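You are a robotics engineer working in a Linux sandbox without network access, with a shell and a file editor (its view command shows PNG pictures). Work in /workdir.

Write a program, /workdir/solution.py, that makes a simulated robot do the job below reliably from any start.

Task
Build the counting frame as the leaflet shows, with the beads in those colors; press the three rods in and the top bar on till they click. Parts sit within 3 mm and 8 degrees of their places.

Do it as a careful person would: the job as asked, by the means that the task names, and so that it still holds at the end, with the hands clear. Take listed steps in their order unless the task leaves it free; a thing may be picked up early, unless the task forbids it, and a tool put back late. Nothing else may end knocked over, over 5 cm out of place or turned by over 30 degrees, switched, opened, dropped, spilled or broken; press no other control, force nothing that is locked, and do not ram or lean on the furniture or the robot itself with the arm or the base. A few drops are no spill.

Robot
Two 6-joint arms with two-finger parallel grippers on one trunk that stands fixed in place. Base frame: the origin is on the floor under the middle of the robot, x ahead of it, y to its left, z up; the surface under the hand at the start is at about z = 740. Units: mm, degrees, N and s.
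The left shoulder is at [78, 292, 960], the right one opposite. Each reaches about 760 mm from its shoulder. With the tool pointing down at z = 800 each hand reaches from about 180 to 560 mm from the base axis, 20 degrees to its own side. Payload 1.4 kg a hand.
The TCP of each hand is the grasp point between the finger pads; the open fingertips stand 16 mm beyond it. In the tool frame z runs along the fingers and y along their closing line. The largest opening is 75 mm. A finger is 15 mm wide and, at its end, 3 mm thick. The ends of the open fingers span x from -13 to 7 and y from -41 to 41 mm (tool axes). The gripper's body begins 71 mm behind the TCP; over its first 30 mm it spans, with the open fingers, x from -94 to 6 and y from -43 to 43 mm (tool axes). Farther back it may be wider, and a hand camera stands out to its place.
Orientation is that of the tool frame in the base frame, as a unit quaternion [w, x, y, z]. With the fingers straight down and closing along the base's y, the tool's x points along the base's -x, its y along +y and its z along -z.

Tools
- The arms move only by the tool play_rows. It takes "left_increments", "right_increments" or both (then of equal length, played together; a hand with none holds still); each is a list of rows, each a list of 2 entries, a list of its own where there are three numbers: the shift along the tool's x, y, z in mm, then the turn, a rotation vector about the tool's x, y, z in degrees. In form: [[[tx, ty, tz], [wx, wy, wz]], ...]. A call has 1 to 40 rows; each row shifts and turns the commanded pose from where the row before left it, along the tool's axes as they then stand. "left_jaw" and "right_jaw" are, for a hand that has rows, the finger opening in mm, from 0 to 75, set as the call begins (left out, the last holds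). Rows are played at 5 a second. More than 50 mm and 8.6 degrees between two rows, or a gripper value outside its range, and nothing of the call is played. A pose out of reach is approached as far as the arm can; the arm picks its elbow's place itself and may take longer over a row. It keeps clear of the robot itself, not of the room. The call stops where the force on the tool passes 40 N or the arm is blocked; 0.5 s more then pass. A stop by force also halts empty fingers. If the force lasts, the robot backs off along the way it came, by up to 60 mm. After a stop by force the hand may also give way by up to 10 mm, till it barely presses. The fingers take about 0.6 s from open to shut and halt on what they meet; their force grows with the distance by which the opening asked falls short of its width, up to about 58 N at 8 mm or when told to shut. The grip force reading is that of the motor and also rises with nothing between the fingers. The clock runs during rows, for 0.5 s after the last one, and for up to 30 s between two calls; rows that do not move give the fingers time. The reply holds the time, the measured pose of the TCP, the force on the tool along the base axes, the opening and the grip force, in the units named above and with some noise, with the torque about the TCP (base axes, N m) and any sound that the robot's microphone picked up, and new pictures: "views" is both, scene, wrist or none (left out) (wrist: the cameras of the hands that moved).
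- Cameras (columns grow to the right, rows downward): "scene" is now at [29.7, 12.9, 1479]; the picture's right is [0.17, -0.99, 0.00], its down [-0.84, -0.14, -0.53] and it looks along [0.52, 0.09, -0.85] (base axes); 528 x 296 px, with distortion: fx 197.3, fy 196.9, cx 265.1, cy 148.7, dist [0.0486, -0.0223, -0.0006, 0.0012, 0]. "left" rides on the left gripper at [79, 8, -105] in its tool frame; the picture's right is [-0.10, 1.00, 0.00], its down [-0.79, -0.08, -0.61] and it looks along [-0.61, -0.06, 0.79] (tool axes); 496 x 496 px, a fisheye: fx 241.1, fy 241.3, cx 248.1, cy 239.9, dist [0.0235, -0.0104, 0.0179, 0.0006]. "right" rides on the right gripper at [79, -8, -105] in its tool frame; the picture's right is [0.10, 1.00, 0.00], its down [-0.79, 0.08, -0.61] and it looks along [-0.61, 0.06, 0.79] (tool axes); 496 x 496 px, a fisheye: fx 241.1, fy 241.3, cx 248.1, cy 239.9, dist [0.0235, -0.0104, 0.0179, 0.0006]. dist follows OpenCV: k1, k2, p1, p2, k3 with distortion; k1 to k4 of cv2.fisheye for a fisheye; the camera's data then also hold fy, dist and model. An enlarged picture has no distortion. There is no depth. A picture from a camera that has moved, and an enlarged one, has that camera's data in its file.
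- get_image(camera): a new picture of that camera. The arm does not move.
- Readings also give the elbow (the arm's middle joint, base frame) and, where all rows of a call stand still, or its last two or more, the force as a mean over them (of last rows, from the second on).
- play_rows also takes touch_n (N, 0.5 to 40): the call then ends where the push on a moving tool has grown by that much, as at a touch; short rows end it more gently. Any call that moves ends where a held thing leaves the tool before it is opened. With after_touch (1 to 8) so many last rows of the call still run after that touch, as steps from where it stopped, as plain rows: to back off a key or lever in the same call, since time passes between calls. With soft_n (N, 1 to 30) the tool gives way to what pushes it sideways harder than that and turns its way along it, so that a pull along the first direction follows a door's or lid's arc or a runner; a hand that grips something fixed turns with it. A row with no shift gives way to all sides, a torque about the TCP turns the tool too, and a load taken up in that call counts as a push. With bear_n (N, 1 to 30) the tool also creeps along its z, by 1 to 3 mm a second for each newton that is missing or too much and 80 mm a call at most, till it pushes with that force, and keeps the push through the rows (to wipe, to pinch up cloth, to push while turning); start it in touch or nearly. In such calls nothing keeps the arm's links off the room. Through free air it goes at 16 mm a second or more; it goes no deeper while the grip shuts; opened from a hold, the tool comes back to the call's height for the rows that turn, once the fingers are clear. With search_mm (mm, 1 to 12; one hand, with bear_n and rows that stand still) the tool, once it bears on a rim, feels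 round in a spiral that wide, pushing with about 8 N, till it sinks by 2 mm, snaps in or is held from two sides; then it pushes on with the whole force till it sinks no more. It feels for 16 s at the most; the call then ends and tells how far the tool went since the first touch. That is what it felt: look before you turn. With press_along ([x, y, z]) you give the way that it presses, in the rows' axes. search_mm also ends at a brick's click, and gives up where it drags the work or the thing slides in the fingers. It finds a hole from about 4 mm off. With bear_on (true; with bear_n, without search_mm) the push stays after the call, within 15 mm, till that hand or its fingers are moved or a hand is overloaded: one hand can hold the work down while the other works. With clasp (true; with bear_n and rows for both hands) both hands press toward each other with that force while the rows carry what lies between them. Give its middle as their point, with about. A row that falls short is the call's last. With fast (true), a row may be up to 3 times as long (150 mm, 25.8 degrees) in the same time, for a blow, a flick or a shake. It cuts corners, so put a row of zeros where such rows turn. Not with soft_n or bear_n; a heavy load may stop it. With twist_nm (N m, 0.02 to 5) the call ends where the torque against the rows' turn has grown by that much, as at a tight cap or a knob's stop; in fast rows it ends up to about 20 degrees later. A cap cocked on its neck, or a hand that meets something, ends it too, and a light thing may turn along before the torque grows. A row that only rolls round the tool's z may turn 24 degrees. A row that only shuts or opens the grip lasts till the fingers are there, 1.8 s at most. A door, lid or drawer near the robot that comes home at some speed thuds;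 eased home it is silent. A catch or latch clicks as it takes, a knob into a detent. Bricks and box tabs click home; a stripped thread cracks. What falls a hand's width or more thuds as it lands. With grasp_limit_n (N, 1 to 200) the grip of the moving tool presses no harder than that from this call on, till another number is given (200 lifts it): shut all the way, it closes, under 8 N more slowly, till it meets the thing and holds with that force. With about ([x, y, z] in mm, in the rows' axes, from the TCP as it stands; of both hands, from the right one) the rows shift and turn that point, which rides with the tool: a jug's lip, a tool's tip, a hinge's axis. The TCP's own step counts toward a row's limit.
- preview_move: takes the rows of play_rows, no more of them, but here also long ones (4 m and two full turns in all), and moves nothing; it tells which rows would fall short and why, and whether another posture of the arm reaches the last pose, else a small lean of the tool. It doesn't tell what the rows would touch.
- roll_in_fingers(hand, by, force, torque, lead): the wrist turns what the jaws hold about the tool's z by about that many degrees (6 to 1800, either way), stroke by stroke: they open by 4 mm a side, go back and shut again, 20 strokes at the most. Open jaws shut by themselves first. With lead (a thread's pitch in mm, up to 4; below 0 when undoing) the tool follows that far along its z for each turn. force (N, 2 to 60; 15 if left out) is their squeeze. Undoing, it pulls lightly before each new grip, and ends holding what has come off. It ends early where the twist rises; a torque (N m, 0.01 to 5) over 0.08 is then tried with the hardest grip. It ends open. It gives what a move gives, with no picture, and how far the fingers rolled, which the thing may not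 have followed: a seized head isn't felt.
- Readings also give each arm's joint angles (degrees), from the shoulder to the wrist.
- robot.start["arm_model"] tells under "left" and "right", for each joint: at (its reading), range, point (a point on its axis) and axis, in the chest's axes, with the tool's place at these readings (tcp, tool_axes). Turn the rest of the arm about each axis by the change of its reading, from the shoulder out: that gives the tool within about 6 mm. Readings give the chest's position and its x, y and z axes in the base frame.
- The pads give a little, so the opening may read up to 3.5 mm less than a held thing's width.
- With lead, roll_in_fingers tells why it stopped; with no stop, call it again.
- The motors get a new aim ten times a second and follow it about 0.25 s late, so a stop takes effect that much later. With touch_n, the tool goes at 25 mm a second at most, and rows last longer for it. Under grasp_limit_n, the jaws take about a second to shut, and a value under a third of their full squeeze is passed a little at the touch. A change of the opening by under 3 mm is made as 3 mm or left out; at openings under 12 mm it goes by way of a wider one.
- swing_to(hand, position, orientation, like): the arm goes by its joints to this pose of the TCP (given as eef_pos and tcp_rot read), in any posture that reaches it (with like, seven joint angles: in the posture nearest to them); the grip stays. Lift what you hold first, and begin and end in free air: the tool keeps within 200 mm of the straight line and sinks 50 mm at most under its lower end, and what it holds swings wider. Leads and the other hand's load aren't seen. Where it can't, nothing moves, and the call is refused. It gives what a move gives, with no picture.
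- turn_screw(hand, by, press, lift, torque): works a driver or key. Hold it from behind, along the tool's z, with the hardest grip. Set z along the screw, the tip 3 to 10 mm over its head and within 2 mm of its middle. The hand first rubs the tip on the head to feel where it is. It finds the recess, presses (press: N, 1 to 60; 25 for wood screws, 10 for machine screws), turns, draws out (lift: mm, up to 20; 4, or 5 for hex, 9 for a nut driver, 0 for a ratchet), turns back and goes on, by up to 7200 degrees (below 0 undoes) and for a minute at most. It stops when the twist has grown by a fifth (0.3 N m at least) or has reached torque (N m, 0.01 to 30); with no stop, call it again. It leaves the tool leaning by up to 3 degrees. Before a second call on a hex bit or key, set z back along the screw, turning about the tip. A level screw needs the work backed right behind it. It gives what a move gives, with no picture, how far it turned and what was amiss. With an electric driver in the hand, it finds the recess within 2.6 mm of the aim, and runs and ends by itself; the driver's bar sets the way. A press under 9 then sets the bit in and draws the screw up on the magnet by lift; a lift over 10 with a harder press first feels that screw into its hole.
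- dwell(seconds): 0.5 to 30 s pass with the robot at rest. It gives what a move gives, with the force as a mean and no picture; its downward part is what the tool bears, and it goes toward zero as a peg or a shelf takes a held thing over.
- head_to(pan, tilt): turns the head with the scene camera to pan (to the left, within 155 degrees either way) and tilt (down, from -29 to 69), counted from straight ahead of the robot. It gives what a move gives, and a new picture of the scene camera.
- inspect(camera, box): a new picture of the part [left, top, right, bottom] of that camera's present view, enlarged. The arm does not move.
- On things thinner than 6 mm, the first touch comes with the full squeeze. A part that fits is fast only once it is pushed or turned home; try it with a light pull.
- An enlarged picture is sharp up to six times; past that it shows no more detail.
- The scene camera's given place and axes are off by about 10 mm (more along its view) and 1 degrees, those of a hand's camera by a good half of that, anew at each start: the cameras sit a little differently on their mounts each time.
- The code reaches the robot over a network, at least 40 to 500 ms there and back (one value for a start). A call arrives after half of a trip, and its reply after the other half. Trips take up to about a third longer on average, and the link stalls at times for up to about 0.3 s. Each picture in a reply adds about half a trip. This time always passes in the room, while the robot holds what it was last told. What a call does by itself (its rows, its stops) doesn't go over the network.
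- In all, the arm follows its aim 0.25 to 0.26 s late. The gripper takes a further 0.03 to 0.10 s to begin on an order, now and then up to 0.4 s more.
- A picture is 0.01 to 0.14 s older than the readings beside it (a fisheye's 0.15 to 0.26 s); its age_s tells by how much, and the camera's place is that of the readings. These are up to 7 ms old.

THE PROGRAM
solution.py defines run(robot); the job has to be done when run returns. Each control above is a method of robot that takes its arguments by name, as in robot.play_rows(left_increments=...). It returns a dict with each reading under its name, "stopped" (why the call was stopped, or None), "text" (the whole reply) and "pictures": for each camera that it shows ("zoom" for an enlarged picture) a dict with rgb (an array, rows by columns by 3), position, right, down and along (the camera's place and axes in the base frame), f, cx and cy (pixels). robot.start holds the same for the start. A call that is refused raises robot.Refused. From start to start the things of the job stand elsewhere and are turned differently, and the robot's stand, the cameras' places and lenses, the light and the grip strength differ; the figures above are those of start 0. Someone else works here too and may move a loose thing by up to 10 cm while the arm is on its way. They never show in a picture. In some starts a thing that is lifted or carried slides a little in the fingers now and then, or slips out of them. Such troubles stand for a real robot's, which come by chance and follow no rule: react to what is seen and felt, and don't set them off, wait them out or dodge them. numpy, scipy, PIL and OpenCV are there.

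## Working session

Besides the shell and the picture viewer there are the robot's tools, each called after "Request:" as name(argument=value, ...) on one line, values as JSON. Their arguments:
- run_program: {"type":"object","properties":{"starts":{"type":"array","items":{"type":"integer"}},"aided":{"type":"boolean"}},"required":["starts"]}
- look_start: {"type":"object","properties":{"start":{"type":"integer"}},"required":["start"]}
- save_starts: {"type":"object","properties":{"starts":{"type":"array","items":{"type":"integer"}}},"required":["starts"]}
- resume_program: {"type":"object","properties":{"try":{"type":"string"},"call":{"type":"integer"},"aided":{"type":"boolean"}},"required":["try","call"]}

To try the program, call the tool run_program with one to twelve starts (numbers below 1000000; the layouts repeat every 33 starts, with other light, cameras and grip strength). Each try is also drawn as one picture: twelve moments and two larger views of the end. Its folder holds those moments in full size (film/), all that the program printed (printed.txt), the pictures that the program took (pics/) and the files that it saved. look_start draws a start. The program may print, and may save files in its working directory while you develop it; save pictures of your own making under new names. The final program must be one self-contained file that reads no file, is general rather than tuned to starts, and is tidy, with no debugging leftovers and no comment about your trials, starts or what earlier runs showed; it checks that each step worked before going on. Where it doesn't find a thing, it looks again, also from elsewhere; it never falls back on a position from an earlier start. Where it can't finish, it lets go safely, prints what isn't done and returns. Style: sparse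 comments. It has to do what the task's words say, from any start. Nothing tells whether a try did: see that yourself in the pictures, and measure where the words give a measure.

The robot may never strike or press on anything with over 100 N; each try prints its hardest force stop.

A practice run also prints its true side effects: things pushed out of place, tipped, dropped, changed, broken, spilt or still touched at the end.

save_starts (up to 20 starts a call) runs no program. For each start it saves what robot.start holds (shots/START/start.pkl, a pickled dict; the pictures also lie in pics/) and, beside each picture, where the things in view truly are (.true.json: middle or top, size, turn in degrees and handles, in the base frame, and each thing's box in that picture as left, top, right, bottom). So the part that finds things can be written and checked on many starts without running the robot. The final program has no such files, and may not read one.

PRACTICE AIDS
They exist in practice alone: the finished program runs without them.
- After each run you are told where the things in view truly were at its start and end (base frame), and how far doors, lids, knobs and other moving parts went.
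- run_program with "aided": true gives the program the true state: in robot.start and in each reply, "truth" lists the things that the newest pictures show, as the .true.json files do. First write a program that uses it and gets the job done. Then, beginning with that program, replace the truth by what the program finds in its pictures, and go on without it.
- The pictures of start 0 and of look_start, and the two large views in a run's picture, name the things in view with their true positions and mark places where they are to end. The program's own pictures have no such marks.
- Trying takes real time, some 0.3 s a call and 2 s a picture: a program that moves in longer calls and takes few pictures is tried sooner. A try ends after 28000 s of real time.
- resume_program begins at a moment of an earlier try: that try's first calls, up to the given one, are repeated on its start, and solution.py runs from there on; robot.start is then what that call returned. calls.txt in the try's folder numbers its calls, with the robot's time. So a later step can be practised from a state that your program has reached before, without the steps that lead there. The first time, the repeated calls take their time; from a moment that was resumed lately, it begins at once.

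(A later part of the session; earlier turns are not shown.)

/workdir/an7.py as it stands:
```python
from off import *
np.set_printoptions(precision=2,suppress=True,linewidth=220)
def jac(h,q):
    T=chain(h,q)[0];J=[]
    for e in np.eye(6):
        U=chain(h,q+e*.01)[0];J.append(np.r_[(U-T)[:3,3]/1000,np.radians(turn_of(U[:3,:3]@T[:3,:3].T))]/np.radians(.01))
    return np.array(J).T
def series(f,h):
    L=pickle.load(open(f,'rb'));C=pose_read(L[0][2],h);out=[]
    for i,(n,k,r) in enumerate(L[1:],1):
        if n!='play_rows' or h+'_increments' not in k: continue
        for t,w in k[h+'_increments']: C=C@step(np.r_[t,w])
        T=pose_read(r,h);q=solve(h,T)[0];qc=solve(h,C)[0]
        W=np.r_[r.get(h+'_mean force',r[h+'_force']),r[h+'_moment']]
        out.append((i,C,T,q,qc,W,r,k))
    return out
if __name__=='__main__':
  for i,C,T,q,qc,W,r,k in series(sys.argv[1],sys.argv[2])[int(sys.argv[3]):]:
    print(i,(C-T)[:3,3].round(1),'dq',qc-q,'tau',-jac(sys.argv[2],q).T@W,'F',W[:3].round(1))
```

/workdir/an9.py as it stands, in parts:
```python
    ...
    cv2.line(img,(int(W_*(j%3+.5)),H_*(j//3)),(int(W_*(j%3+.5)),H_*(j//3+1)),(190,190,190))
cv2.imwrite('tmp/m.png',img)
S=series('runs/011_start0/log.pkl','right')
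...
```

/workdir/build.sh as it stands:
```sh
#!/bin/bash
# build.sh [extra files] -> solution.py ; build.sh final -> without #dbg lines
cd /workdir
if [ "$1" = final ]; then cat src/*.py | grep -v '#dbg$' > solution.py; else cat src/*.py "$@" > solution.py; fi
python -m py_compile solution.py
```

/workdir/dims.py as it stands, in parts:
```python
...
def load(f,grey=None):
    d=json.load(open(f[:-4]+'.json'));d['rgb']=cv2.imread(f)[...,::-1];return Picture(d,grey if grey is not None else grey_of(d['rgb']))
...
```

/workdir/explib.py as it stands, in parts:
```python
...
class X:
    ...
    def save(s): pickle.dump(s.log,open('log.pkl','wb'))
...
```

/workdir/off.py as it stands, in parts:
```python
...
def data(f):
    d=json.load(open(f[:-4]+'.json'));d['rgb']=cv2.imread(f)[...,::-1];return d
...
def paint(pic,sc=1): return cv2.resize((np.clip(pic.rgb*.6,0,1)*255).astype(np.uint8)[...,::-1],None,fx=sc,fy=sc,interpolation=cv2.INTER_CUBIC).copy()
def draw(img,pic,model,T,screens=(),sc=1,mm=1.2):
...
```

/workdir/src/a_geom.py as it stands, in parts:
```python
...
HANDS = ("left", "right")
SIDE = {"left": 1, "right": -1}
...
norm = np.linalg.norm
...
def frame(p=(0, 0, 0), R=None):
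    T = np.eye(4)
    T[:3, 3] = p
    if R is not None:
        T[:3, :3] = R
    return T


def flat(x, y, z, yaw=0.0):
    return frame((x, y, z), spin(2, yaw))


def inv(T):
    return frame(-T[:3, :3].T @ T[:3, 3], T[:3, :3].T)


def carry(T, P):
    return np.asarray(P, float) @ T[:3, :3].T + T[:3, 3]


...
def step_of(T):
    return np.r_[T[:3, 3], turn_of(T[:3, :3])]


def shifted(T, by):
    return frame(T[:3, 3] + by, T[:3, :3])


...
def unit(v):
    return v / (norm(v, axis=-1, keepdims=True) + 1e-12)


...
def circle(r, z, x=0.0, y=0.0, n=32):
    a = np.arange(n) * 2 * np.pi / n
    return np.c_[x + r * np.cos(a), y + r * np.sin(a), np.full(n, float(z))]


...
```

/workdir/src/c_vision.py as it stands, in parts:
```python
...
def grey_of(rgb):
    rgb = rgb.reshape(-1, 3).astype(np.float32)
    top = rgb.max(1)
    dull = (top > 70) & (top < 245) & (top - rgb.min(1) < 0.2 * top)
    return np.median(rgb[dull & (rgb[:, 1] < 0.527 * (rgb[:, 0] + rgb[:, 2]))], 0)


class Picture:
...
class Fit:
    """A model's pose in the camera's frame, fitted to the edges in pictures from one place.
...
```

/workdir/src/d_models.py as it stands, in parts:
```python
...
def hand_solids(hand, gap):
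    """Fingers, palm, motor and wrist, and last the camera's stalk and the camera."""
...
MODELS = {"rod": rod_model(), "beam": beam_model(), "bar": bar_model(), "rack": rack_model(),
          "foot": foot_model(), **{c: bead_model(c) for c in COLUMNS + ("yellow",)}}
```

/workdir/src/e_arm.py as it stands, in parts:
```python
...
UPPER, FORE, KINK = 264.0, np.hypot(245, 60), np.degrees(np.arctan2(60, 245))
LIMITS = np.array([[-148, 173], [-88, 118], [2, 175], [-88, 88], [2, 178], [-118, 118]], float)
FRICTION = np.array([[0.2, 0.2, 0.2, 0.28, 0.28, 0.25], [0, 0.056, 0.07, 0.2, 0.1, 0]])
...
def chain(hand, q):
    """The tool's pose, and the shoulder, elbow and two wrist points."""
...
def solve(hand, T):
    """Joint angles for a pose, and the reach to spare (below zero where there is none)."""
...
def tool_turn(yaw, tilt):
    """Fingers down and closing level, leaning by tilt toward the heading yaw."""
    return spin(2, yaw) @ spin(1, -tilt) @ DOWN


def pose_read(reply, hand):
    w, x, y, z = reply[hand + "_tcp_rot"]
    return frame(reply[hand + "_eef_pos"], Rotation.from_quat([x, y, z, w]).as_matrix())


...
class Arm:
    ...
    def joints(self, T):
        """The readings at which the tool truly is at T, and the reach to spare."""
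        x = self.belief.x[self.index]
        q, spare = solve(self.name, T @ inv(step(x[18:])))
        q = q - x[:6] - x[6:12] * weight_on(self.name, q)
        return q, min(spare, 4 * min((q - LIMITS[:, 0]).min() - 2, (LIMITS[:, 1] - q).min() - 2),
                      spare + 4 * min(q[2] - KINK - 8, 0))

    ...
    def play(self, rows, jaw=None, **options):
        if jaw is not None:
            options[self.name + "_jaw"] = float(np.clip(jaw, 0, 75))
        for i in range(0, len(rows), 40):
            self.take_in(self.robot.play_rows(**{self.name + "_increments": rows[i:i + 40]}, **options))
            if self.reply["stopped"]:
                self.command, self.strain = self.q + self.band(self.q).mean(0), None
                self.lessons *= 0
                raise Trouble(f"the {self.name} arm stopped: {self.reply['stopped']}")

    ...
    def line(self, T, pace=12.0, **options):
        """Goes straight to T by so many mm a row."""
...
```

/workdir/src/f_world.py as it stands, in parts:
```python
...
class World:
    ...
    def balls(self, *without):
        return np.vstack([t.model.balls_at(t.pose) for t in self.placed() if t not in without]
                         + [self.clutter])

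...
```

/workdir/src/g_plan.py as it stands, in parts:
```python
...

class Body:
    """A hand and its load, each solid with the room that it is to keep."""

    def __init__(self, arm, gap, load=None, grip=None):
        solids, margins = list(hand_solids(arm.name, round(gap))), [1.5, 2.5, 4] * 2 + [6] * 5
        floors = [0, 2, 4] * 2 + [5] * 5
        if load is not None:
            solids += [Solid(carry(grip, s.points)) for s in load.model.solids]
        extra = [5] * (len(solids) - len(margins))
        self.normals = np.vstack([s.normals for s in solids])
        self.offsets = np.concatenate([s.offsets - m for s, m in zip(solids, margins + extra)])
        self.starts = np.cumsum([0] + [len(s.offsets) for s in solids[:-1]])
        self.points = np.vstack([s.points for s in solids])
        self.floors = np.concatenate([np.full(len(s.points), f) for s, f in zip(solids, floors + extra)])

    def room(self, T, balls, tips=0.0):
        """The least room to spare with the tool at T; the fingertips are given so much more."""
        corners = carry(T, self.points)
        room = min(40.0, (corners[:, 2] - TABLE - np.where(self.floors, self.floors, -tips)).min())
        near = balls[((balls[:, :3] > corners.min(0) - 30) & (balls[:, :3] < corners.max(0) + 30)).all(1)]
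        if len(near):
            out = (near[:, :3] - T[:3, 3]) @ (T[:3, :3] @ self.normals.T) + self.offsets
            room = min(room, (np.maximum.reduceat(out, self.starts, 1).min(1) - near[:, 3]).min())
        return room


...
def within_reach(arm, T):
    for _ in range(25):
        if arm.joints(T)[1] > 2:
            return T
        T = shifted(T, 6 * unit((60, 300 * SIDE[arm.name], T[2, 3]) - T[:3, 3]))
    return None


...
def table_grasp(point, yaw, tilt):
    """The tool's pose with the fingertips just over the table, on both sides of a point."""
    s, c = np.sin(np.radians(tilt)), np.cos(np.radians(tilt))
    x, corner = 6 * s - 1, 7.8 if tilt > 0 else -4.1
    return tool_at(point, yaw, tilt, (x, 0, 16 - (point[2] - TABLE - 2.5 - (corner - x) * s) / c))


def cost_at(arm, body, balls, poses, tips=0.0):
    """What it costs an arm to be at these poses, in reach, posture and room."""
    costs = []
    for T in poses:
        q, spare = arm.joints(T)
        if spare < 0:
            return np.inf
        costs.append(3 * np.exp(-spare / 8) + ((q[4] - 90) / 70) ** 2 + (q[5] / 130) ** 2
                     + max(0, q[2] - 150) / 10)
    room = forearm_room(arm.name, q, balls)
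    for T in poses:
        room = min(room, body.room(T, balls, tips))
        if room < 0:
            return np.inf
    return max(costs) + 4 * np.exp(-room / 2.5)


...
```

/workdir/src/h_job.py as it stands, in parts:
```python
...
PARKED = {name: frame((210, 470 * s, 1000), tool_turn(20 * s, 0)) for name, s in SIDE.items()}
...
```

Request:
run_program(starts=[0])

```text
start 0: the program crashed; ended at 679 s after 348 calls; force stops 0; side effects: none; picture: runs/016_start0/film.png
truly, at the start (base frame, mm): counting frame foot middle [554.0, -1.0, 816.0], turned -83.0 degrees; red bead middle [458.0, 247.0, 748.0], turned 142.0 degrees; red bead middle [476.0, 163.0, 748.0], turned 104.0 degrees; red bead middle [467.0, -234.0, 748.0], turned -144.0 degrees; red bead middle [539.0, 263.0, 748.0], turned -167.0 degrees; blue bead middle [348.0, 266.0, 748.0], turned 99.0 degrees; blue bead middle [368.0, -242.0, 748.0], turned 130.0 degrees; blue bead middle [395.0, 330.0, 748.0], turned 119.0 degrees; blue bead middle [355.0, 166.0, 748.0], turned 140.0 degrees; green bead middle [324.0, 17.0, 748.0], turned 152.0 degrees; green bead middle [415.0, -164.0, 748.0], turned 47.0 degrees; green bead middle [525.0, -238.0, 748.0], turned -179.0 degrees; green bead middle [340.0, -177.0, 748.0], turned 151.0 degrees; yellow bead middle [675.0, -56.0, 748.0], turned -36.0 degrees; yellow bead middle [338.0, 88.0, 748.0], turned -169.0 degrees; yellow bead middle [671.0, 173.0, 748.0], turned 24.0 degrees
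truly, at the end (base frame, mm): 
 ] d1.2 h0.8 F6:1 F10:2 <snap> F14:5 h0.1 SEAT 0.97/71/-0.9 p26 
 rod 2 0 #103 | r (45, 80) [ 627. -146.] d2.6 d1.0 g10.9/0 put 100 [-12.4   8.4   0. ] d2.0 h0.6 F6:1 F10:3 <snap> F14:6 h-0.5 SEAT 0.89/65/-1.3 p31 
 red 0 0 #134 | l 40 [538. 270.] d3.2 d1.0 g32.0/1 put 0 73.0 re67 d3.4 re64 d1.9 re57 d0.6 m [2.3 0.4 7. ] in [-0.7 -0.1 -3.5] low [ 0.5  1.7 -0.8] h73.8 SEAT 0.84/21/0.5 p40 
 red 0 1 #162 | l 35 [455. 253.] d1.8 g32.7/0 put 10 73.0 re64 d1.5 in [ 0.5 -0.   2.7] low [-0.5 -1.1  1.6] h71.4 SEAT 0.56/14/1.1 p44 
 red 0 2 #181 | l 35 [474. 169.] d1.5 g32.7/0 put 10 57.0 re55 d0.8 in [ 0.3  0.3 -0.8] low [-0.4 -1.1  0.5] h56.5 SEAT 0.56/14/1.0 p48 
 red 0 3 #200 | r 40 [ 470. -228.] d2.7 d1.4 g32.3/0 put 100 41.0 re69 d1.4 in [-0.6  0.9 -0.3] low [ 1.2 -1.6  1. ] h40.0 SEAT 0.60/15/1.2 p53 
 blue 1 0 #222 | r 35 [352. 172.] d3.2 d0.5 g32.7/1 put 90 73.0 bl53 d1.5 bl50 d1.8 bl56 d0.7 in [-0.4 -0.7 -1.3] low [-2.   0.7  0.3] h72.8 SEAT 0.50/13/1.0 p62 
 blue 1 1 #246 | r 44 [344. 272.] d2.4 g32.7/1 put 90 57.0 bl64 d1.6 bl68 d0.5 in [-2.4  1.1 -0.9] low [-0.8 -2.3 -0.2] h57.3 SEAT 0.54/14/1.2 p68 
 blue 1 2 #268 | l 40 [ 369. -237.] d2.9 d0.4 g32.7/1 put 90 41.0 bl55 d2.9 bl53 d0.5 in [-0.6 -0.5  1.8] low [0.5 0.3 0. ] h41.0 SEAT 0.60/15/1.4 p75 
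 blue 1 3 #295 | l 35 [390. 336.] d0.7 g32.3/0 put 80 41.0 bl59 d2.6 bl53 d0.8 m [  88.7 -131.9   42.2] in [  90.8 -131.9   40.9] low [  90.6 -132.2   41.2] h-0.4 SEAT 0.00/0/0.0 p81 
 green 2 0 #320 | r 44 [ 416. -159.] d2.0 g32.3/0 put 80 73.0 gr55 d1.7 gr57 d1.0 in [-0.8 -1.1 -0.8] low [-1.7  0.4 -2.5] h75.6 SEAT 0.48/12/1.1 p87 
 green 2 1 #345 | l 48 [ 340. -173.] retry green 
calls 349 real 605 cpu 44
Traceback (most recent call last):
  File "solution.py", line 1580, in run
    try: run0(L)
         ~~~~^^^
  File "solution.py", line 1560, in run
    Job(robot).build()
    ~~~~~~~~~~~~~~~~^^
  File "solution.py", line 1554, in build
    self.do(*step)
    ~~~~~~~^^^^^^^
  File "solution.py", line 1542, in do
    self.take(hold)
    ~~~~~~~~~^^^^^^
  File "solution.py", line 1399, in take
    off = self.look(arm, target, others=2)
  File "solution.py", line 1355, in look
    raise Trouble(f"the {thing.kind} part is not where it was")
<run_path>.Trouble: the green part is not where it was
```

```bash
cd /workdir; python - <<'E'
import sys;sys.argv=['x']
from an7 import *
np.set_printoptions(precision=1)
for i,C,T,q,qc,W,r,k in series('runs/016_start0/log.pkl','left'):
    if 300<=i<=320: print(i,len(k['left_increments']),'t',round(r['t'],1),'C-T',(C-T)[:3,3],'q',q,'qc',qc,'spare',round(solve('left',C)[1],1),r['left_joint angles'] if i in(305,307,308,310,311) else '',r['stopped'])
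L=pickle.load(open('runs/016_start0/log.pkl','rb'))
print(L[311][2]['text'])
E
```

```text
300 7 t 538.0 C-T [3.7 0.1 3. ] q [ -6.3  10.7 144.   -9.9  88.   -1.2] qc [ -6.2  10.5 143.7 -10.   88.1  -1.3] spare 113.1  None
301 26 t 539.5 C-T [ 227.4 -329.3  100.8] q [ -7.3  -7.3 157.4  -5.2  87.3  -1.8] qc [ 34.4  53.8  43.6  51.5 106.   27.4] spare 17.4  None
304 40 t 541.6 C-T [  89.2 -130.1   35.2] q [ -7.3  -7.3 157.4  -5.2  87.4  -1.8] qc [ 19.5   8.7 130.6   6.7 101.5  18. ] spare 165.8  None
305 40 t 550.4 C-T [  88.4 -132.6   38.9] q [ 22.4  13.  123.4   9.1 102.   19.5] qc [ 33.3  38.3  76.2  32.3 107.7  26.6] spare 74.7 [22.4, 13.0, 0.0, 123.5, 9.0, 102.0, 19.6] None
306 11 t 553.4 C-T [  87.4 -135.4   38.5] q [ 25.9  19.4 111.7  14.8 103.5  21.9] qc [ 35.3  50.   53.3  43.5 108.5  27.6] spare 30.4  None
309 38 t 562.9 C-T [  88.2 -134.9   37.7] q [ 26.   18.7 112.5  14.1 103.3  21.5] qc [ 35.3  49.2  55.   42.1 108.5  27.4] spare 33.0  None
310 32 t 570.1 C-T [  88.4 -134.6   39. ] q [ 26.1  18.8 112.6  13.8 103.5  21.6] qc [ 35.4  49.2  54.9  42.1 108.5  27.4] spare 33.0 [26.1, 18.8, 0.0, 112.6, 13.8, 103.5, 21.6] None
311 32 t 577.4 C-T [  87.2 -134.2   38.2] q [ 26.1  19.1 112.1  14.2 103.6  21.6] qc [ 35.4  49.2  54.9  42.1 108.5  27.4] spare 33.0 [26.1, 19.0, 0.0, 112.1, 14.3, 103.6, 21.6] None
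312 32 t 584.6 C-T [  86.8 -133.8   38.7] q [ 26.2  19.1 112.2  13.9 103.7  21.5] qc [ 35.4  49.2  54.9  42.1 108.5  27.4] spare 32.9  None
313 40 t 593.4 C-T [  88.8 -132.1   36.9] q [ 25.1  19.1 118.2   8.  102.8  21. ] qc [ 34.7  45.7  66.8  33.7 108.2  27. ] spare 54.3  None
314 5 t 595.2 C-T [  89.  -133.7   37.6] q [ 26.2  21.2 114.9   9.3 103.4  21.7] qc [ 35.4  49.5  59.6  37.1 108.5  27.4] spare 40.7  None
315 25 t 601.1 C-T [  88.8 -134.1   37.9] q [ 26.2  23.8 116.7   4.9 103.7  21.7] qc [ 35.4  50.3  62.8  33.2 108.5  27.4] spare 46.5  None
316 3 t 602.7 C-T [  88.7 -134.5   38.8] q [ 26.2  24.  116.6   5.  103.8  21.8] qc [ 35.4  50.3  62.8  33.2 108.5  27.4] spare 46.5  None
317 20 t 607.5 C-T [  87.4 -134.5   39.9] q [ 25.9  18.4 111.8  15.  103.1  21.5] qc [ 35.4  49.3  53.2  43.8 108.5  27.4] spare 30.2  None
318 9 t 610.2 C-T [  91.9 -133.5   40.5] q [ 36.1  18.7 131.2  -4.  118.7  36.6] qc [ 42.8  41.4  83.8  20.8 122.6  40.3] spare 93.4  None
320 21 t 618.6 C-T [ 100.4 -118.    35.7] q [-72.1  11.2  95.7  73.8  89.9 -49.6] qc [-43.9  -0.3  99.9  79.9  88.4 -23.5] spare 20.4  None
t: 577.4
left_eef_pos: [458.7, 130.7, 873.2]
left_tcp_rot: [0.316, 0.002, 0.949, -0.016]
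left_force: [-3.6, 2.5, -0.8]
left_moment: [-0.05, -0.03, -0.08]
left_gripper_width: 32.3
left_gripper_force: 57.3
left_joint angles: [26.1, 19.0, 0.0, 112.1, 14.3, 103.6, 21.6]
left_elbow: [155.1, 252.9, 1209.8]
right_eef_pos: [204.7, -472.5, 999.5]
right_tcp_rot: [-0.018, 0.18, 0.983, -0.001]
right_force: [1.4, -1.0, 0.1]
right_moment: [-0.04, 0.0, -0.03]
right_gripper_width: 39.6
right_gripper_force: 0.1
right_joint angles: [-44.5, -0.2, 0.0, 100.8, 81.0, 91.3, -23.7]
right_elbow: [74.1, -313.0, 1224.0]
left joints allow a turn about the tool's z of: [140.0, -90.0]
chest position: [0.0, -0.0, 959.9]
chest axes: [[1.0, 0.0, 0.0], [0.0, 1.0, 0.0], [0.0, 0.0, 1.0]]
head pan, tilt: [-6.0, 60.0]
```

```bash
cd /workdir && python - <<'E'
import pickle,numpy as np
np.set_printoptions(precision=1,suppress=True,linewidth=200)
L=pickle.load(open('runs/016_start0/log.pkl','rb'))
print({k:v for k,v in L[301][2].items() if not k.startswith(('right','chest','text'))})
print([l for l in L[301][2]['text'].split('\n') if not l.startswith(('right','chest'))])
print(np.array(L[301][1]['left_increments']).reshape(-1,6)[:6])
import collections,re
c=collections.Counter()
for n,k,r in L[1:]:
    for l in r['text'].split('\n'): c[re.sub(r'[-\d.]+','',l)]+=1
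print([(k,v) for k,v in c.items() if v<100])
E
sed -n '300,304p' runs/016_start0/calls.txt | cut -c1-200
```

```text
{'stopped': None, 't': 539.5, 'left_eef_pos': [321.2, 327.3, 817.4], 'left_tcp_rot': [0.302, -0.039, 0.953, 0.002], 'left_force': [3.2, -0.5, -2.2], 'left_moment': [0.03, -0.07, 0.08], 'left_gripper_width': 32.3, 'left_gripper_force': 58.1, 'left_joint angles': [-7.2, -7.3, 0.0, 157.4, -5.2, 87.4, -1.7], 'left_elbow': [47.0, 298.0, 1222.1], 'left hand out of reach, approached as far as the arm can': "row 3 (row 3: the arm would meet the robot's body; short by 3.0 mm and 0.0 degrees)", "left joints allow a turn about the tool's z of": [120.0, -130.0], 'head pan, tilt': [-6.0, 60.0]}
['t: 539.5', 'left_eef_pos: [321.2, 327.3, 817.4]', 'left_tcp_rot: [0.302, -0.039, 0.953, 0.002]', 'left_force: [3.2, -0.5, -2.2]', 'left_moment: [0.03, -0.07, 0.08]', 'left_gripper_width: 32.3', 'left_gripper_force: 58.1', 'left_joint angles: [-7.2, -7.3, 0.0, 157.4, -5.2, 87.4, -1.7]', 'left_elbow: [47.0, 298.0, 1222.1]', "left hand out of reach, approached as far as the arm can: row 3 (row 3: the arm would meet the robot's body; short by 3.0 mm and 0.0 degrees)", "left joints allow a turn about the tool's z of: [120.0, -130.0]", 'head pan, tilt: [-6.0, 60.0]']
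[[ 21.8   0.3 -21.2   0.3   0.9  -0.1]
 [ 18.   -0.3 -17.5   0.    0.2  -0. ]
 [ 19.8  -0.5 -14.9   0.    0.2  -0. ]
 [ 21.2  -0.6 -12.3   0.    0.2  -0. ]
 [ 22.2  -0.7  -9.4   0.    0.1  -0. ]
 [-26.   -9.6   2.5  -0.1   0.4   0.1]]
[("left joints allow a turn about the tool's z of: [, ]", 98), ('taken', 61), (' times; it has an f, cx and cy of its own', 27), ('left_mean force: [, , ]', 25), ('right_mean force: [, , ]', 25), ('heard: snap', 3), ("left hand out of reach, approached as far as the arm can: row  (row : the arm would meet the robot's body; short by  mm and  degrees)", 4)]
300 538.0 s play_rows
301 539.5 s play_rows
302 539.9 s get_image
303 540.3 s inspect
304 541.6 s play_rows
```

```bash
cd /workdir
python - <<'E'
import sys;sys.argv=['x']
from an7 import *
np.set_printoptions(precision=0)
for h in HANDS:
  for i,C,T,q,qc,W,r,k in series('runs/016_start0/log.pkl',h):
    for key in r:
        if 'out of reach' in key: print(i,h,len(k[h+'_increments']),q,T[:3,3],r[key])
E
cat > e10.py <<'E'
import pickle
def run(robot):
    w=World(robot);rng=np.random.default_rng(0);out=[]
    a=w.arms[1];w.arms[0].line(PARKED['left'],30)
    a.line(frame((450,-300,950),tool_turn(0,20)),30);C=chain('right',a.command)[0]
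    while len(out)<900:
        h=rng.uniform(-35,75);r=rng.uniform(150,430)
        T=frame((60+r*np.cos(np.radians(h)),-300+r*np.sin(np.radians(h)),rng.uniform(750,1020)),tool_turn(h+rng.uniform(-90,90),rng.uniform(-30,55)))
        q,sp=solve('right',T)
        if sp<0 or T[0,3]<150 or (q[2]<125 and rng.random()<.8): continue
        rows=[];last=C
        for s in (.25,.5,.75,.9,1):
            U=chain('right',a.command+(q-a.command)*s)[0];v=step_of(inv(last)@U);rows.append([v[:3].tolist(),v[3:].tolist()]);last=U
        try: t=robot.preview_move(right_increments=rows)['text']
        except robot.Refused as e: t='REF '+str(e)
        out.append((q,T,t))
    pickle.dump(out,open('prev.pkl','wb'))
E
./build.sh e10.py
```

```text
301 left 26 [ -7.  -7. 157.  -5.  87.  -2.] [321. 327. 817.] row 3 (row 3: the arm would meet the robot's body; short by 3.0 mm and 0.0 degrees)
304 left 40 [ -7.  -7. 157.  -5.  87.  -2.] [321. 327. 817.] row 1 (row 1: the arm would meet the robot's body; short by 46.0 mm and 1.0 degrees)
346 left 40 [ 52.  19. 152. -36.  93.   3.] [272.  35. 774.] row 40 (row 40: the arm would meet the robot's body; short by 8.0 mm and 1.0 degrees)
347 left 5 [ 52.  19. 152. -36.  93.   3.] [272.  34. 774.] row 1 (row 1: the arm would meet the robot's body; short by 32.0 mm and 3.0 degrees)
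```

Request:
run_program(starts=[0])

```text
start 0: the program ran to its end; ended at 281 s after 902 calls; force stops 0; side effects: none; picture: runs/017_start0/film.png
truly, at the start (base frame, mm): counting frame foot middle [554.0, -1.0, 816.0], turned -83.0 degrees; red bead middle [458.0, 247.0, 748.0], turned 142.0 degrees; red bead middle [476.0, 163.0, 748.0], turned 104.0 degrees; red bead middle [467.0, -234.0, 748.0], turned -144.0 degrees; red bead middle [539.0, 263.0, 748.0], turned -167.0 degrees; blue bead middle [348.0, 266.0, 748.0], turned 99.0 degrees; blue bead middle [368.0, -242.0, 748.0], turned 130.0 degrees; blue bead middle [395.0, 330.0, 748.0], turned 119.0 degrees; blue bead middle [355.0, 166.0, 748.0], turned 140.0 degrees; green bead middle [324.0, 17.0, 748.0], turned 152.0 degrees; green bead middle [415.0, -164.0, 748.0], turned 47.0 degrees; green bead middle [525.0, -238.0, 748.0], turned -179.0 degrees; green bead middle [340.0, -177.0, 748.0], turned 151.0 degrees; yellow bead middle [675.0, -56.0, 748.0], turned -36.0 degrees; yellow bead middle [338.0, 88.0, 748.0], turned -169.0 degrees; yellow bead middle [671.0, 173.0, 748.0], turned 24.0 degrees
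truly, at the end (base frame, mm): counting frame foot middle [554.0, -1.0, 816.0], turned -83.0 degrees; red bead middle [458.0, 247.0, 748.0], turned 142.0 degrees; red bead middle [476.0, 163.0, 748.0], turned 104.0 degrees; red bead middle [467.0, -234.0, 748.0], turned -144.0 degrees; red bead middle [539.0, 263.0, 748.0], turned -167.0 degrees; blue bead middle [348.0, 266.0, 748.0], turned 99.0 degrees; blue bead middle [368.0, -242.0, 748.0], turned 130.0 degrees; blue bead middle [395.0, 330.0, 748.0], turned 119.0 degrees; blue bead middle [355.0, 166.0, 748.0], turned 140.0 degrees; green bead middle [324.0, 17.0, 748.0], turned 152.0 degrees; green bead middle [415.0, -164.0, 748.0], turned 47.0 degrees; green bead middle [525.0, -238.0, 748.0], turned -179.0 degrees; green bead middle [340.0, -177.0, 748.0], turned 151.0 degrees; yellow bead middle [675.0, -56.0, 748.0], turned -36.0 degrees; yellow bead middle [338.0, 88.0, 748.0], turned -169.0 degrees; yellow bead middle [671.0, 173.0, 748.0], turned 24.0 degrees
```

```bash
cd /workdir && cat > an15.py <<'E'
from off import *
import re,collections
D=pickle.load(open('runs/017_start0/prev.pkl','rb'))
c=collections.Counter(re.sub(r'[-\d.]+','',t)[:150] for q,T,t in D);print(c.most_common(6))
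X=[]
for q,T,t in D:
    bad='meet' in t
    P=np.vstack([carry(T,s.points) for s in hand_solids('right',75)]);_,pts=chain('right',q)
    cam=carry(T,(86,-8,-115));rad=lambda p:np.hypot(p[...,0]-60,p[...,1]+300)
    seg=lambda P,a,b:norm(P-a-np.clip((P-a)@(b-a)/norm(b-a)**2,0,1)[:,None]*(b-a),axis=1).min()
    X.append([bad,q[2],q[3],rad(cam),cam[2],cam[0],rad(pts[2]),rad(pts[3]),pts[3][2],seg(P,np.array([60,-300,740.]),np.array([60,-300,960.])),seg(P,pts[0],pts[1]),P[:,0].min(),seg(P,pts[1],pts[2]),P[:,2].min(),*q[[0,1,4,5]]])
X=np.array(X);np.save('tmp/X.npy',X);print(X[:,0].mean())
names='bad q3 q4 camr camz camx wr hubr hubz dcol dupper minx dfore minz q1 q2 q5 q6'.split()
k=np.ones(len(X),bool)
for _ in range(6):
    best=None
    for j in range(1,X.shape[1]):
        for s in(1,-1):
            v=s*X[k,j];b=X[k,0]
            for t in np.unique(v):
                m=v>=t;sc=b[m].sum()-1.0*(1-b[m]).sum()
                if best is None or sc>best[0]: best=(sc,j,s,t*s,b[m].sum(),m.sum())
    print(names[best[1]],'>=' if best[2]>0 else '<=',round(best[3],1),best[4:]);k&=~(best[2]*X[:,best[1]]>=best[2]*best[3])
    if X[k,0].sum()<12: break
np.set_printoptions(precision=0);print(names);print(X[k&(X[:,0]>0)][:20])
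E
python an15.py
```

```text
[('every row is in reach', 773), ("right hand would fall short: row  (row : the arm would meet the robot's body; short by  mm and  degrees; no clear posture reaches the last pose from h", 72), ("right hand would fall short: row ,  (row : the arm would meet the robot's body; short by  mm and  degrees; no clear posture reaches the last pose from", 49), ("right hand would fall short: row , ,  (row : the arm would meet the robot's body; short by  mm and  degrees; no clear posture reaches the last pose fr", 6)]
0.1411111111111111
q3 >= 154.2 (np.float64(59.0), np.int64(91))
dupper <= 36.0 (np.float64(6.0), np.int64(6))
hubz <= 888.5 (np.float64(1.0), np.int64(1))
q5 >= 144.0 (np.float64(1.0), np.int64(1))
q6 <= -112.4 (np.float64(1.0), np.int64(1))
camz <= 767.8 (np.float64(1.0), np.int64(2))
['bad', 'q3', 'q4', 'camr', 'camz', 'camx', 'wr', 'hubr', 'hubz', 'dcol', 'dupper', 'minx', 'dfore', 'minz', 'q1', 'q2', 'q5', 'q6']
[[   1.  141.   29.  252.  796.  152.  248.  233.  918.  164.  168.  133.   30.  744.   53.   21.  128.  109.]
 [   1.  152.   27.  137.  908.  196.  166.  184.  998.  121.  113.  130.   42.  808.   42.  -13.   77.  -42.]
 [   1.  149.   31.  158.  918.  213.  188.  195.  988.  121.  122.  100.   47.  800.   53.   -6.   84.  -50.]
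 [   1.  152.   21.  196.  800.  104.  199.  194.  930.  130.  142.   85.   27.  769.   62.   10.  137.   95.]
 [   1.  152.  -22.  193.  815.  115.  200.  246.  941.  173.  179.   95.   36.  773.   66.   12.  111.   24.]
 [   1.  120.   50.  247.  960.  270.  326.  301.  941.  194.  190.  154.   35.  801.   59.   29.  112.  -47.]
 [   1.  140.   40.  240.  857.  286.  229.  225.  987.  161.  159.  135.   27.  827.   32.    3.   42.  -95.]
 [   1.  136.   19.  274.  814.  169.  269.  270.  920.  206.  203.  148.   32.  735.   47.   24.  118.   87.]
 [   1.  153.   25.   89.  904.  148.  181.  189.  968.   68.   73.  123.   50.  782.   42.   -3.   88.  -19.]
 [   1.  134.   37.  206.  928.  248.  272.  260.  944.  161.  169.  136.   43.  778.   56.   20.  101.  -48.]
 [   1.  147.   27.   86.  900.  137.  219.  212.  939.   64.   72.  116.   51.  761.   45.   12.   91.   -9.]
 [   1.  135.   26.  225.  900.  238.  251.  266.  989.  203.  197.   97.   41.  799.   61.    8.   76.  -51.]
 [   1.  153.   31.  219.  854.  136.  183.  178.  959.  114.  126.  115.   33.  773.  -45.   -0.   64.  -99.]
 [   1.  145.   48.  140.  969.  200.  169.  176. 1038.  104.   86.  129.   47.  851.   41.  -18.   84.  -48.]
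 [   1.  112.   36.  228.  916.  177.  343.  351.  980.  208.  188.  144.   52.  793.   63.   26.   90.   -3.]
 [   1.  147.   31.  210.  925.  269.  209.  207.  967.  129.  136.  138.   49.  788.   42.    3.   94.  -69.]
 [   1.  141.   14.  246.  818.  164.  242.  258.  951.  207.  194.  147.   30.  795.   55.   13.  139.   74.]
 [   1.  126.   29.  281.  884.   70.  299.  304.  959.  232.  221.   51.   44.  770.   65.   21.  100.   71.]
 [   1.  138.   31.  245.  831.  148.  249.  248.  964.  187.  188.  130.   28.  808.   59.   11.  140.   90.]
 [   1.  133.  -29.  307.  779.  212.  281.  333.  912.  288.  247.  105.   32.  757.   66.   32.   62.  -26.]]
```

```bash
cd /workdir && cat > an16.py <<'E'
from off import *
import re
D=pickle.load(open('runs/017_start0/prev.pkl','rb'))
img=np.full((700,1300,3),255,np.uint8)
for q,T,t in D:
    bad='meet' in t;col=(0,0,255) if bad else (0,160,0)
    if bad and 'no clear posture' not in t: col=(255,0,0)
    cv2.circle(img,(int((q[0]+70)*4),int((178-q[2])*8)),3,col,-1)
    _,p=chain('right',q);c=carry(T,(86,-8,-115))
    if q[2]<150:
        cv2.circle(img,(int(1250-(c[1]+520)),int(690-c[0]*1.5)),3,col,-1)
for v in range(100,178,10): cv2.putText(img,str(v),(0,(178-v)*8),0,.4,0)
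for v in range(-60,80,20): cv2.putText(img,str(v),((v+70)*4,690),0,.4,0)
for v in range(-500,100,100): cv2.putText(img,str(v),(1250-(v+520),695),0,.4,0)
for v in range(50,450,50): cv2.putText(img,str(v),(1265,int(690-v*1.5)),0,.4,0)
cv2.imwrite('tmp/m.png',img)
print([t for q,T,t in D if 'meet' in t][0])
E
python an16.py
```

```text
right hand would fall short: row 4, 5 (row 4: the arm would meet the robot's body; short by 20.0 mm and 5.0 degrees; no clear posture reaches the last pose from here; it does with the tool turned by [7.0, 26.0, -13.0] degrees about the base axes)
```

View /workdir/tmp/m.png

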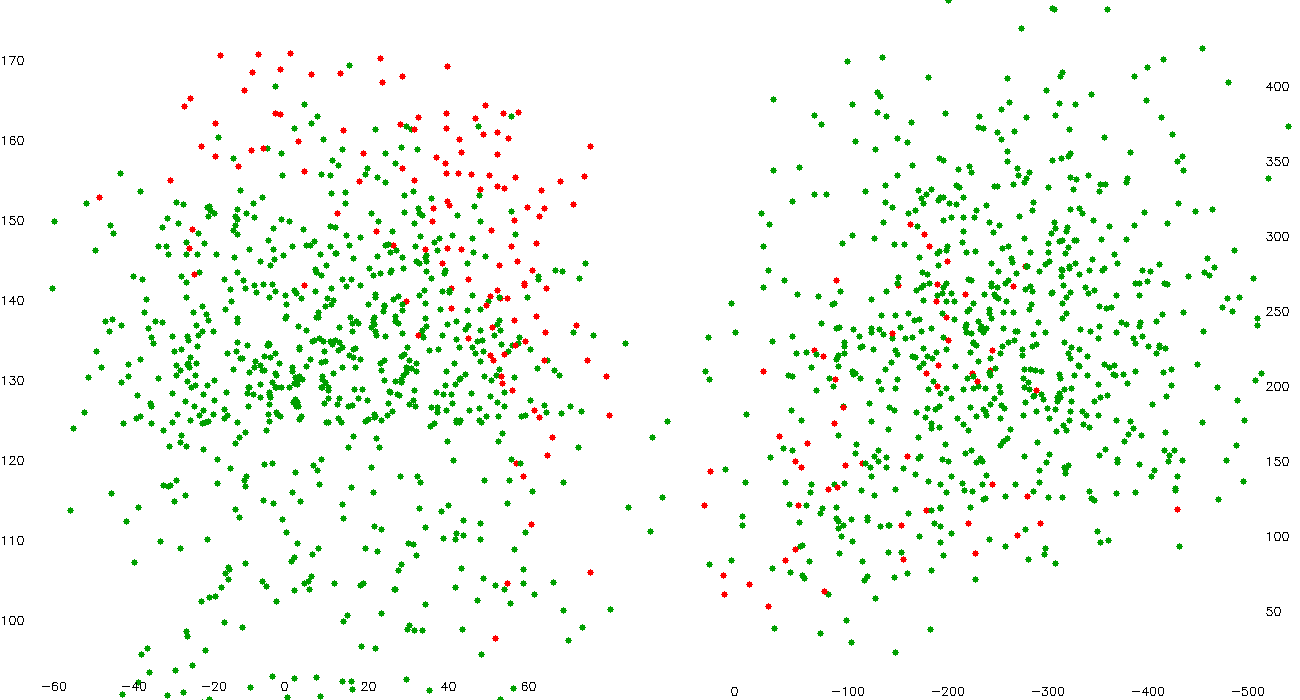

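```bash
cd /workdir && cat > an17.py <<'E'
from off import *
D=[d for d in pickle.load(open('runs/017_start0/prev.pkl','rb'))]
bad=np.array(['meet' in t for q,T,t in D]);Q=np.array([d[0] for d in D])
def pts(T,q):
    H=hand_solids('right',75);P=np.vstack([carry(T,s.points) for s in H]);return P
P=np.array([pts(T,q) for q,T,t in D]);k=Q[:,2]<153
res=[]
for z0 in (700,760,800,830,860):
  for z1 in (780,820,860,880,900,930,960):
    for y in (100,150,200,260,600):
      if z1<=z0: continue
      d=np.maximum(np.maximum(z0-P[...,2],P[...,2]-z1),np.abs(P[...,1])-y)
      x=np.where(d<0,P[...,0],999).min(1)
      for X in range(80,260,10):
        m=(x<X)&k;res.append((bad[m].sum()-0.4*(~bad[m]).sum(),z0,z1,y,X,bad[m].sum(),m.sum(),bad[k].sum()))
res.sort(reverse=True);print(np.array(res[:5]))
_,z0,z1,y,X,*_=res[0]
d=np.maximum(np.maximum(z0-P[...,2],P[...,2]-z1),np.abs(P[...,1])-y);x=np.where(d<0,P[...,0],999).min(1)
np.set_printoptions(precision=0)
for i in np.where(bad&k&(x>=X))[0]:
    q,T,t=D[i];print(q,T[:3,3],carry(T,(86,-8,-115)),chain('right',q)[1][3],round(x[i]),t[27:80].split('(')[0])
E
python an17.py
```

```text
[[ 56.6 800.  860.  200.  170.   59.   65.   67. ]
 [ 56.2 800.  860.  260.  160.   57.   59.   67. ]
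 [ 56.2 800.  860.  200.  160.   57.   59.   67. ]
 [ 55.8 760.  860.  260.  160.   57.   60.   67. ]
 [ 55.8 760.  860.  200.  170.   59.   67.   67. ]]
[ 59. -54. 150.  44.  92.   2.] [ 155. -151.  935.] [  83. -271.  968.] [ 114. -212. 1091.] 999 : row 4, 5 
[-21. -21. 144.  50.  91.   8.] [ 202. -352.  880.] [ 111. -310.  983.] [ 222. -363. 1051.] 999 : row 5 
[ 14. -32. 151.  43.  89.  -2.] [ 208. -262.  873.] [  98. -302.  958.] [ 201. -264. 1045.] 999 : row 4, 5 
[ 42.   3. 147.  31.  94. -69.] [ 234. -214.  804.] [ 269. -284.  925.] [ 214. -162.  967.] 171 : row 5 
[-22. -43. 149.  48. 100.  20.] [ 201. -372.  907.] [ 103. -288.  970.] [ 175. -346. 1075.] 999 : row 4, 5 
[-23. -20. 147.  50.  85. -62.] [ 191. -381.  865.] [ 120. -448.  971.] [ 212. -364. 1035.] 999 : row 5 
[  6. -22. 142.  45.  90.   2.] [ 240. -281.  889.] [ 129. -297.  979.] [ 241. -281. 1061.] 999 : row 5 
[ 28. -57. 147.  61. 134.  51.] [ 213. -321.  960.] [  91. -246.  965.] [ 129. -263. 1098.] 999 : row 5 
```

```bash
cd /workdir
python - <<'E'
p='src/e_arm.py';s=open(p).read()
s=s.replace("[2, 175]","[2, 155]")
s=s.replace('''            if self.reply["stopped"]:
''','''            short = [why for key, why in self.reply.items() if "out of reach" in key]
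            if self.reply["stopped"] or short:
''').replace('''stopped: {self.reply['stopped']}")''','''stopped: {self.reply['stopped'] or short[0]}")''')
open(p,'w').write(s)
p='src/g_plan.py';s=open(p).read()
s=s.replace('''class Body:''','''SLAB_FRONT, SLAB_HEIGHTS = 172.0, (775.0, 875.0)


class Body:''')
s=s.replace('''        near = balls[((balls[:, :3] > corners''','''        x, y, z = corners.T
        room = min(room, np.max([x - SLAB_FRONT, SLAB_HEIGHTS[0] - z, z - SLAB_HEIGHTS[1]], 0).min(),
                   norm([x - 60, np.abs(y) - 300, z - 960], axis=0).min() - 80)
        near = balls[((balls[:, :3] > corners''')
s=s.replace("+ max(0, q[2] - 150) / 10)","+ max(0, q[2] - 140) / 10)")
s=s.replace('''    for _ in range(25):
        if arm.joints(T)[1] > 2:
            return T
        T = shifted(T, 6 * unit((60, 300 * SIDE[arm.name], T[2, 3]) - T[:3, 3]))''','''    for _ in range(25):
        q, spare = arm.joints(T)
        if spare > 2:
            return T
        T = shifted(T, (6 if q[2] < 100 else -6) * unit((60, 300 * SIDE[arm.name], T[2, 3]) - T[:3, 3]))''')
open(p,'w').write(s)
E
cat > an18.py <<'E'
from off import *
run='runs/016_start0';F=sorted(glob.glob(run+'/pics/*.png'),key=lambda f:int(f.split('/')[-1].split('_')[0]))[4:]
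L=pickle.load(open(run+'/log.pkl','rb'));calls=[r for n,k,r in L if n in('get_image','inspect')]
st=pickle.load(open('shots/0/start.pkl','rb'));out=[]
for n,col in ((42,'red'),(58,'blue'),(83,'green')):
    f=F[n-1];z=F[n];h=f[:-4].split('_')[-1];print(f,z)
    g=grey_of(st['pictures'][h]['rgb']);pics=[Picture(data(x),g) for x in (f,z)]
    M=inv(pose_read(calls[n-1],h))@pics[0].read
    best=None
    for tilt in (35,44):
        G=inv(table_grasp(np.array([0,0,748.]),0,tilt))@flat(0,0,748)
        sc=[(s,M,.8) for s in hand_solids(h,32)[:7]]
        fit=Fit(pics,MODELS[col],inv(M)@G,np.diag([25,25,25,9,9,9.]),sc,8)
        if best is None or fit.share>best.share: best=fit
    print(best.share);out.append(cv2.resize(draw(paint(pics[1]),pics[1],MODELS[col],best.pose,sc),(440,440)))
cv2.imwrite('tmp/m.png',np.hstack(out))
E
python an18.py
```

```text
runs/016_start0/pics/202_left.png runs/016_start0/pics/203_zoom.pngTraceback (most recent call last):
  File "/workdir/an18.py", line 8, in <module>
    M=inv(pose_read(calls[n-1],h))@pics[0].read
          ~~~~~~~~~^^^^^^^^^^^^^^
  File "<string>", line 623, in pose_read
KeyError: 'left_tcp_rot'
```

```bash
cd /workdir && sed -i "s/M=inv(pose_read(calls\[n-1\],h))@pics\[0\].read/M=inv(pose_read(st,h))@Picture(st['pictures'][h],g).read/" an18.py && python an18.py
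```

```text
runs/016_start0/pics/202_left.png runs/016_start0/pics/203_zoom.png
0.6343283582089553
runs/016_start0/pics/272_right.png runs/016_start0/pics/273_zoom.png
0.5434782608695652
runs/016_start0/pics/375_right.png runs/016_start0/pics/376_zoom.png
0.5833333333333334
```

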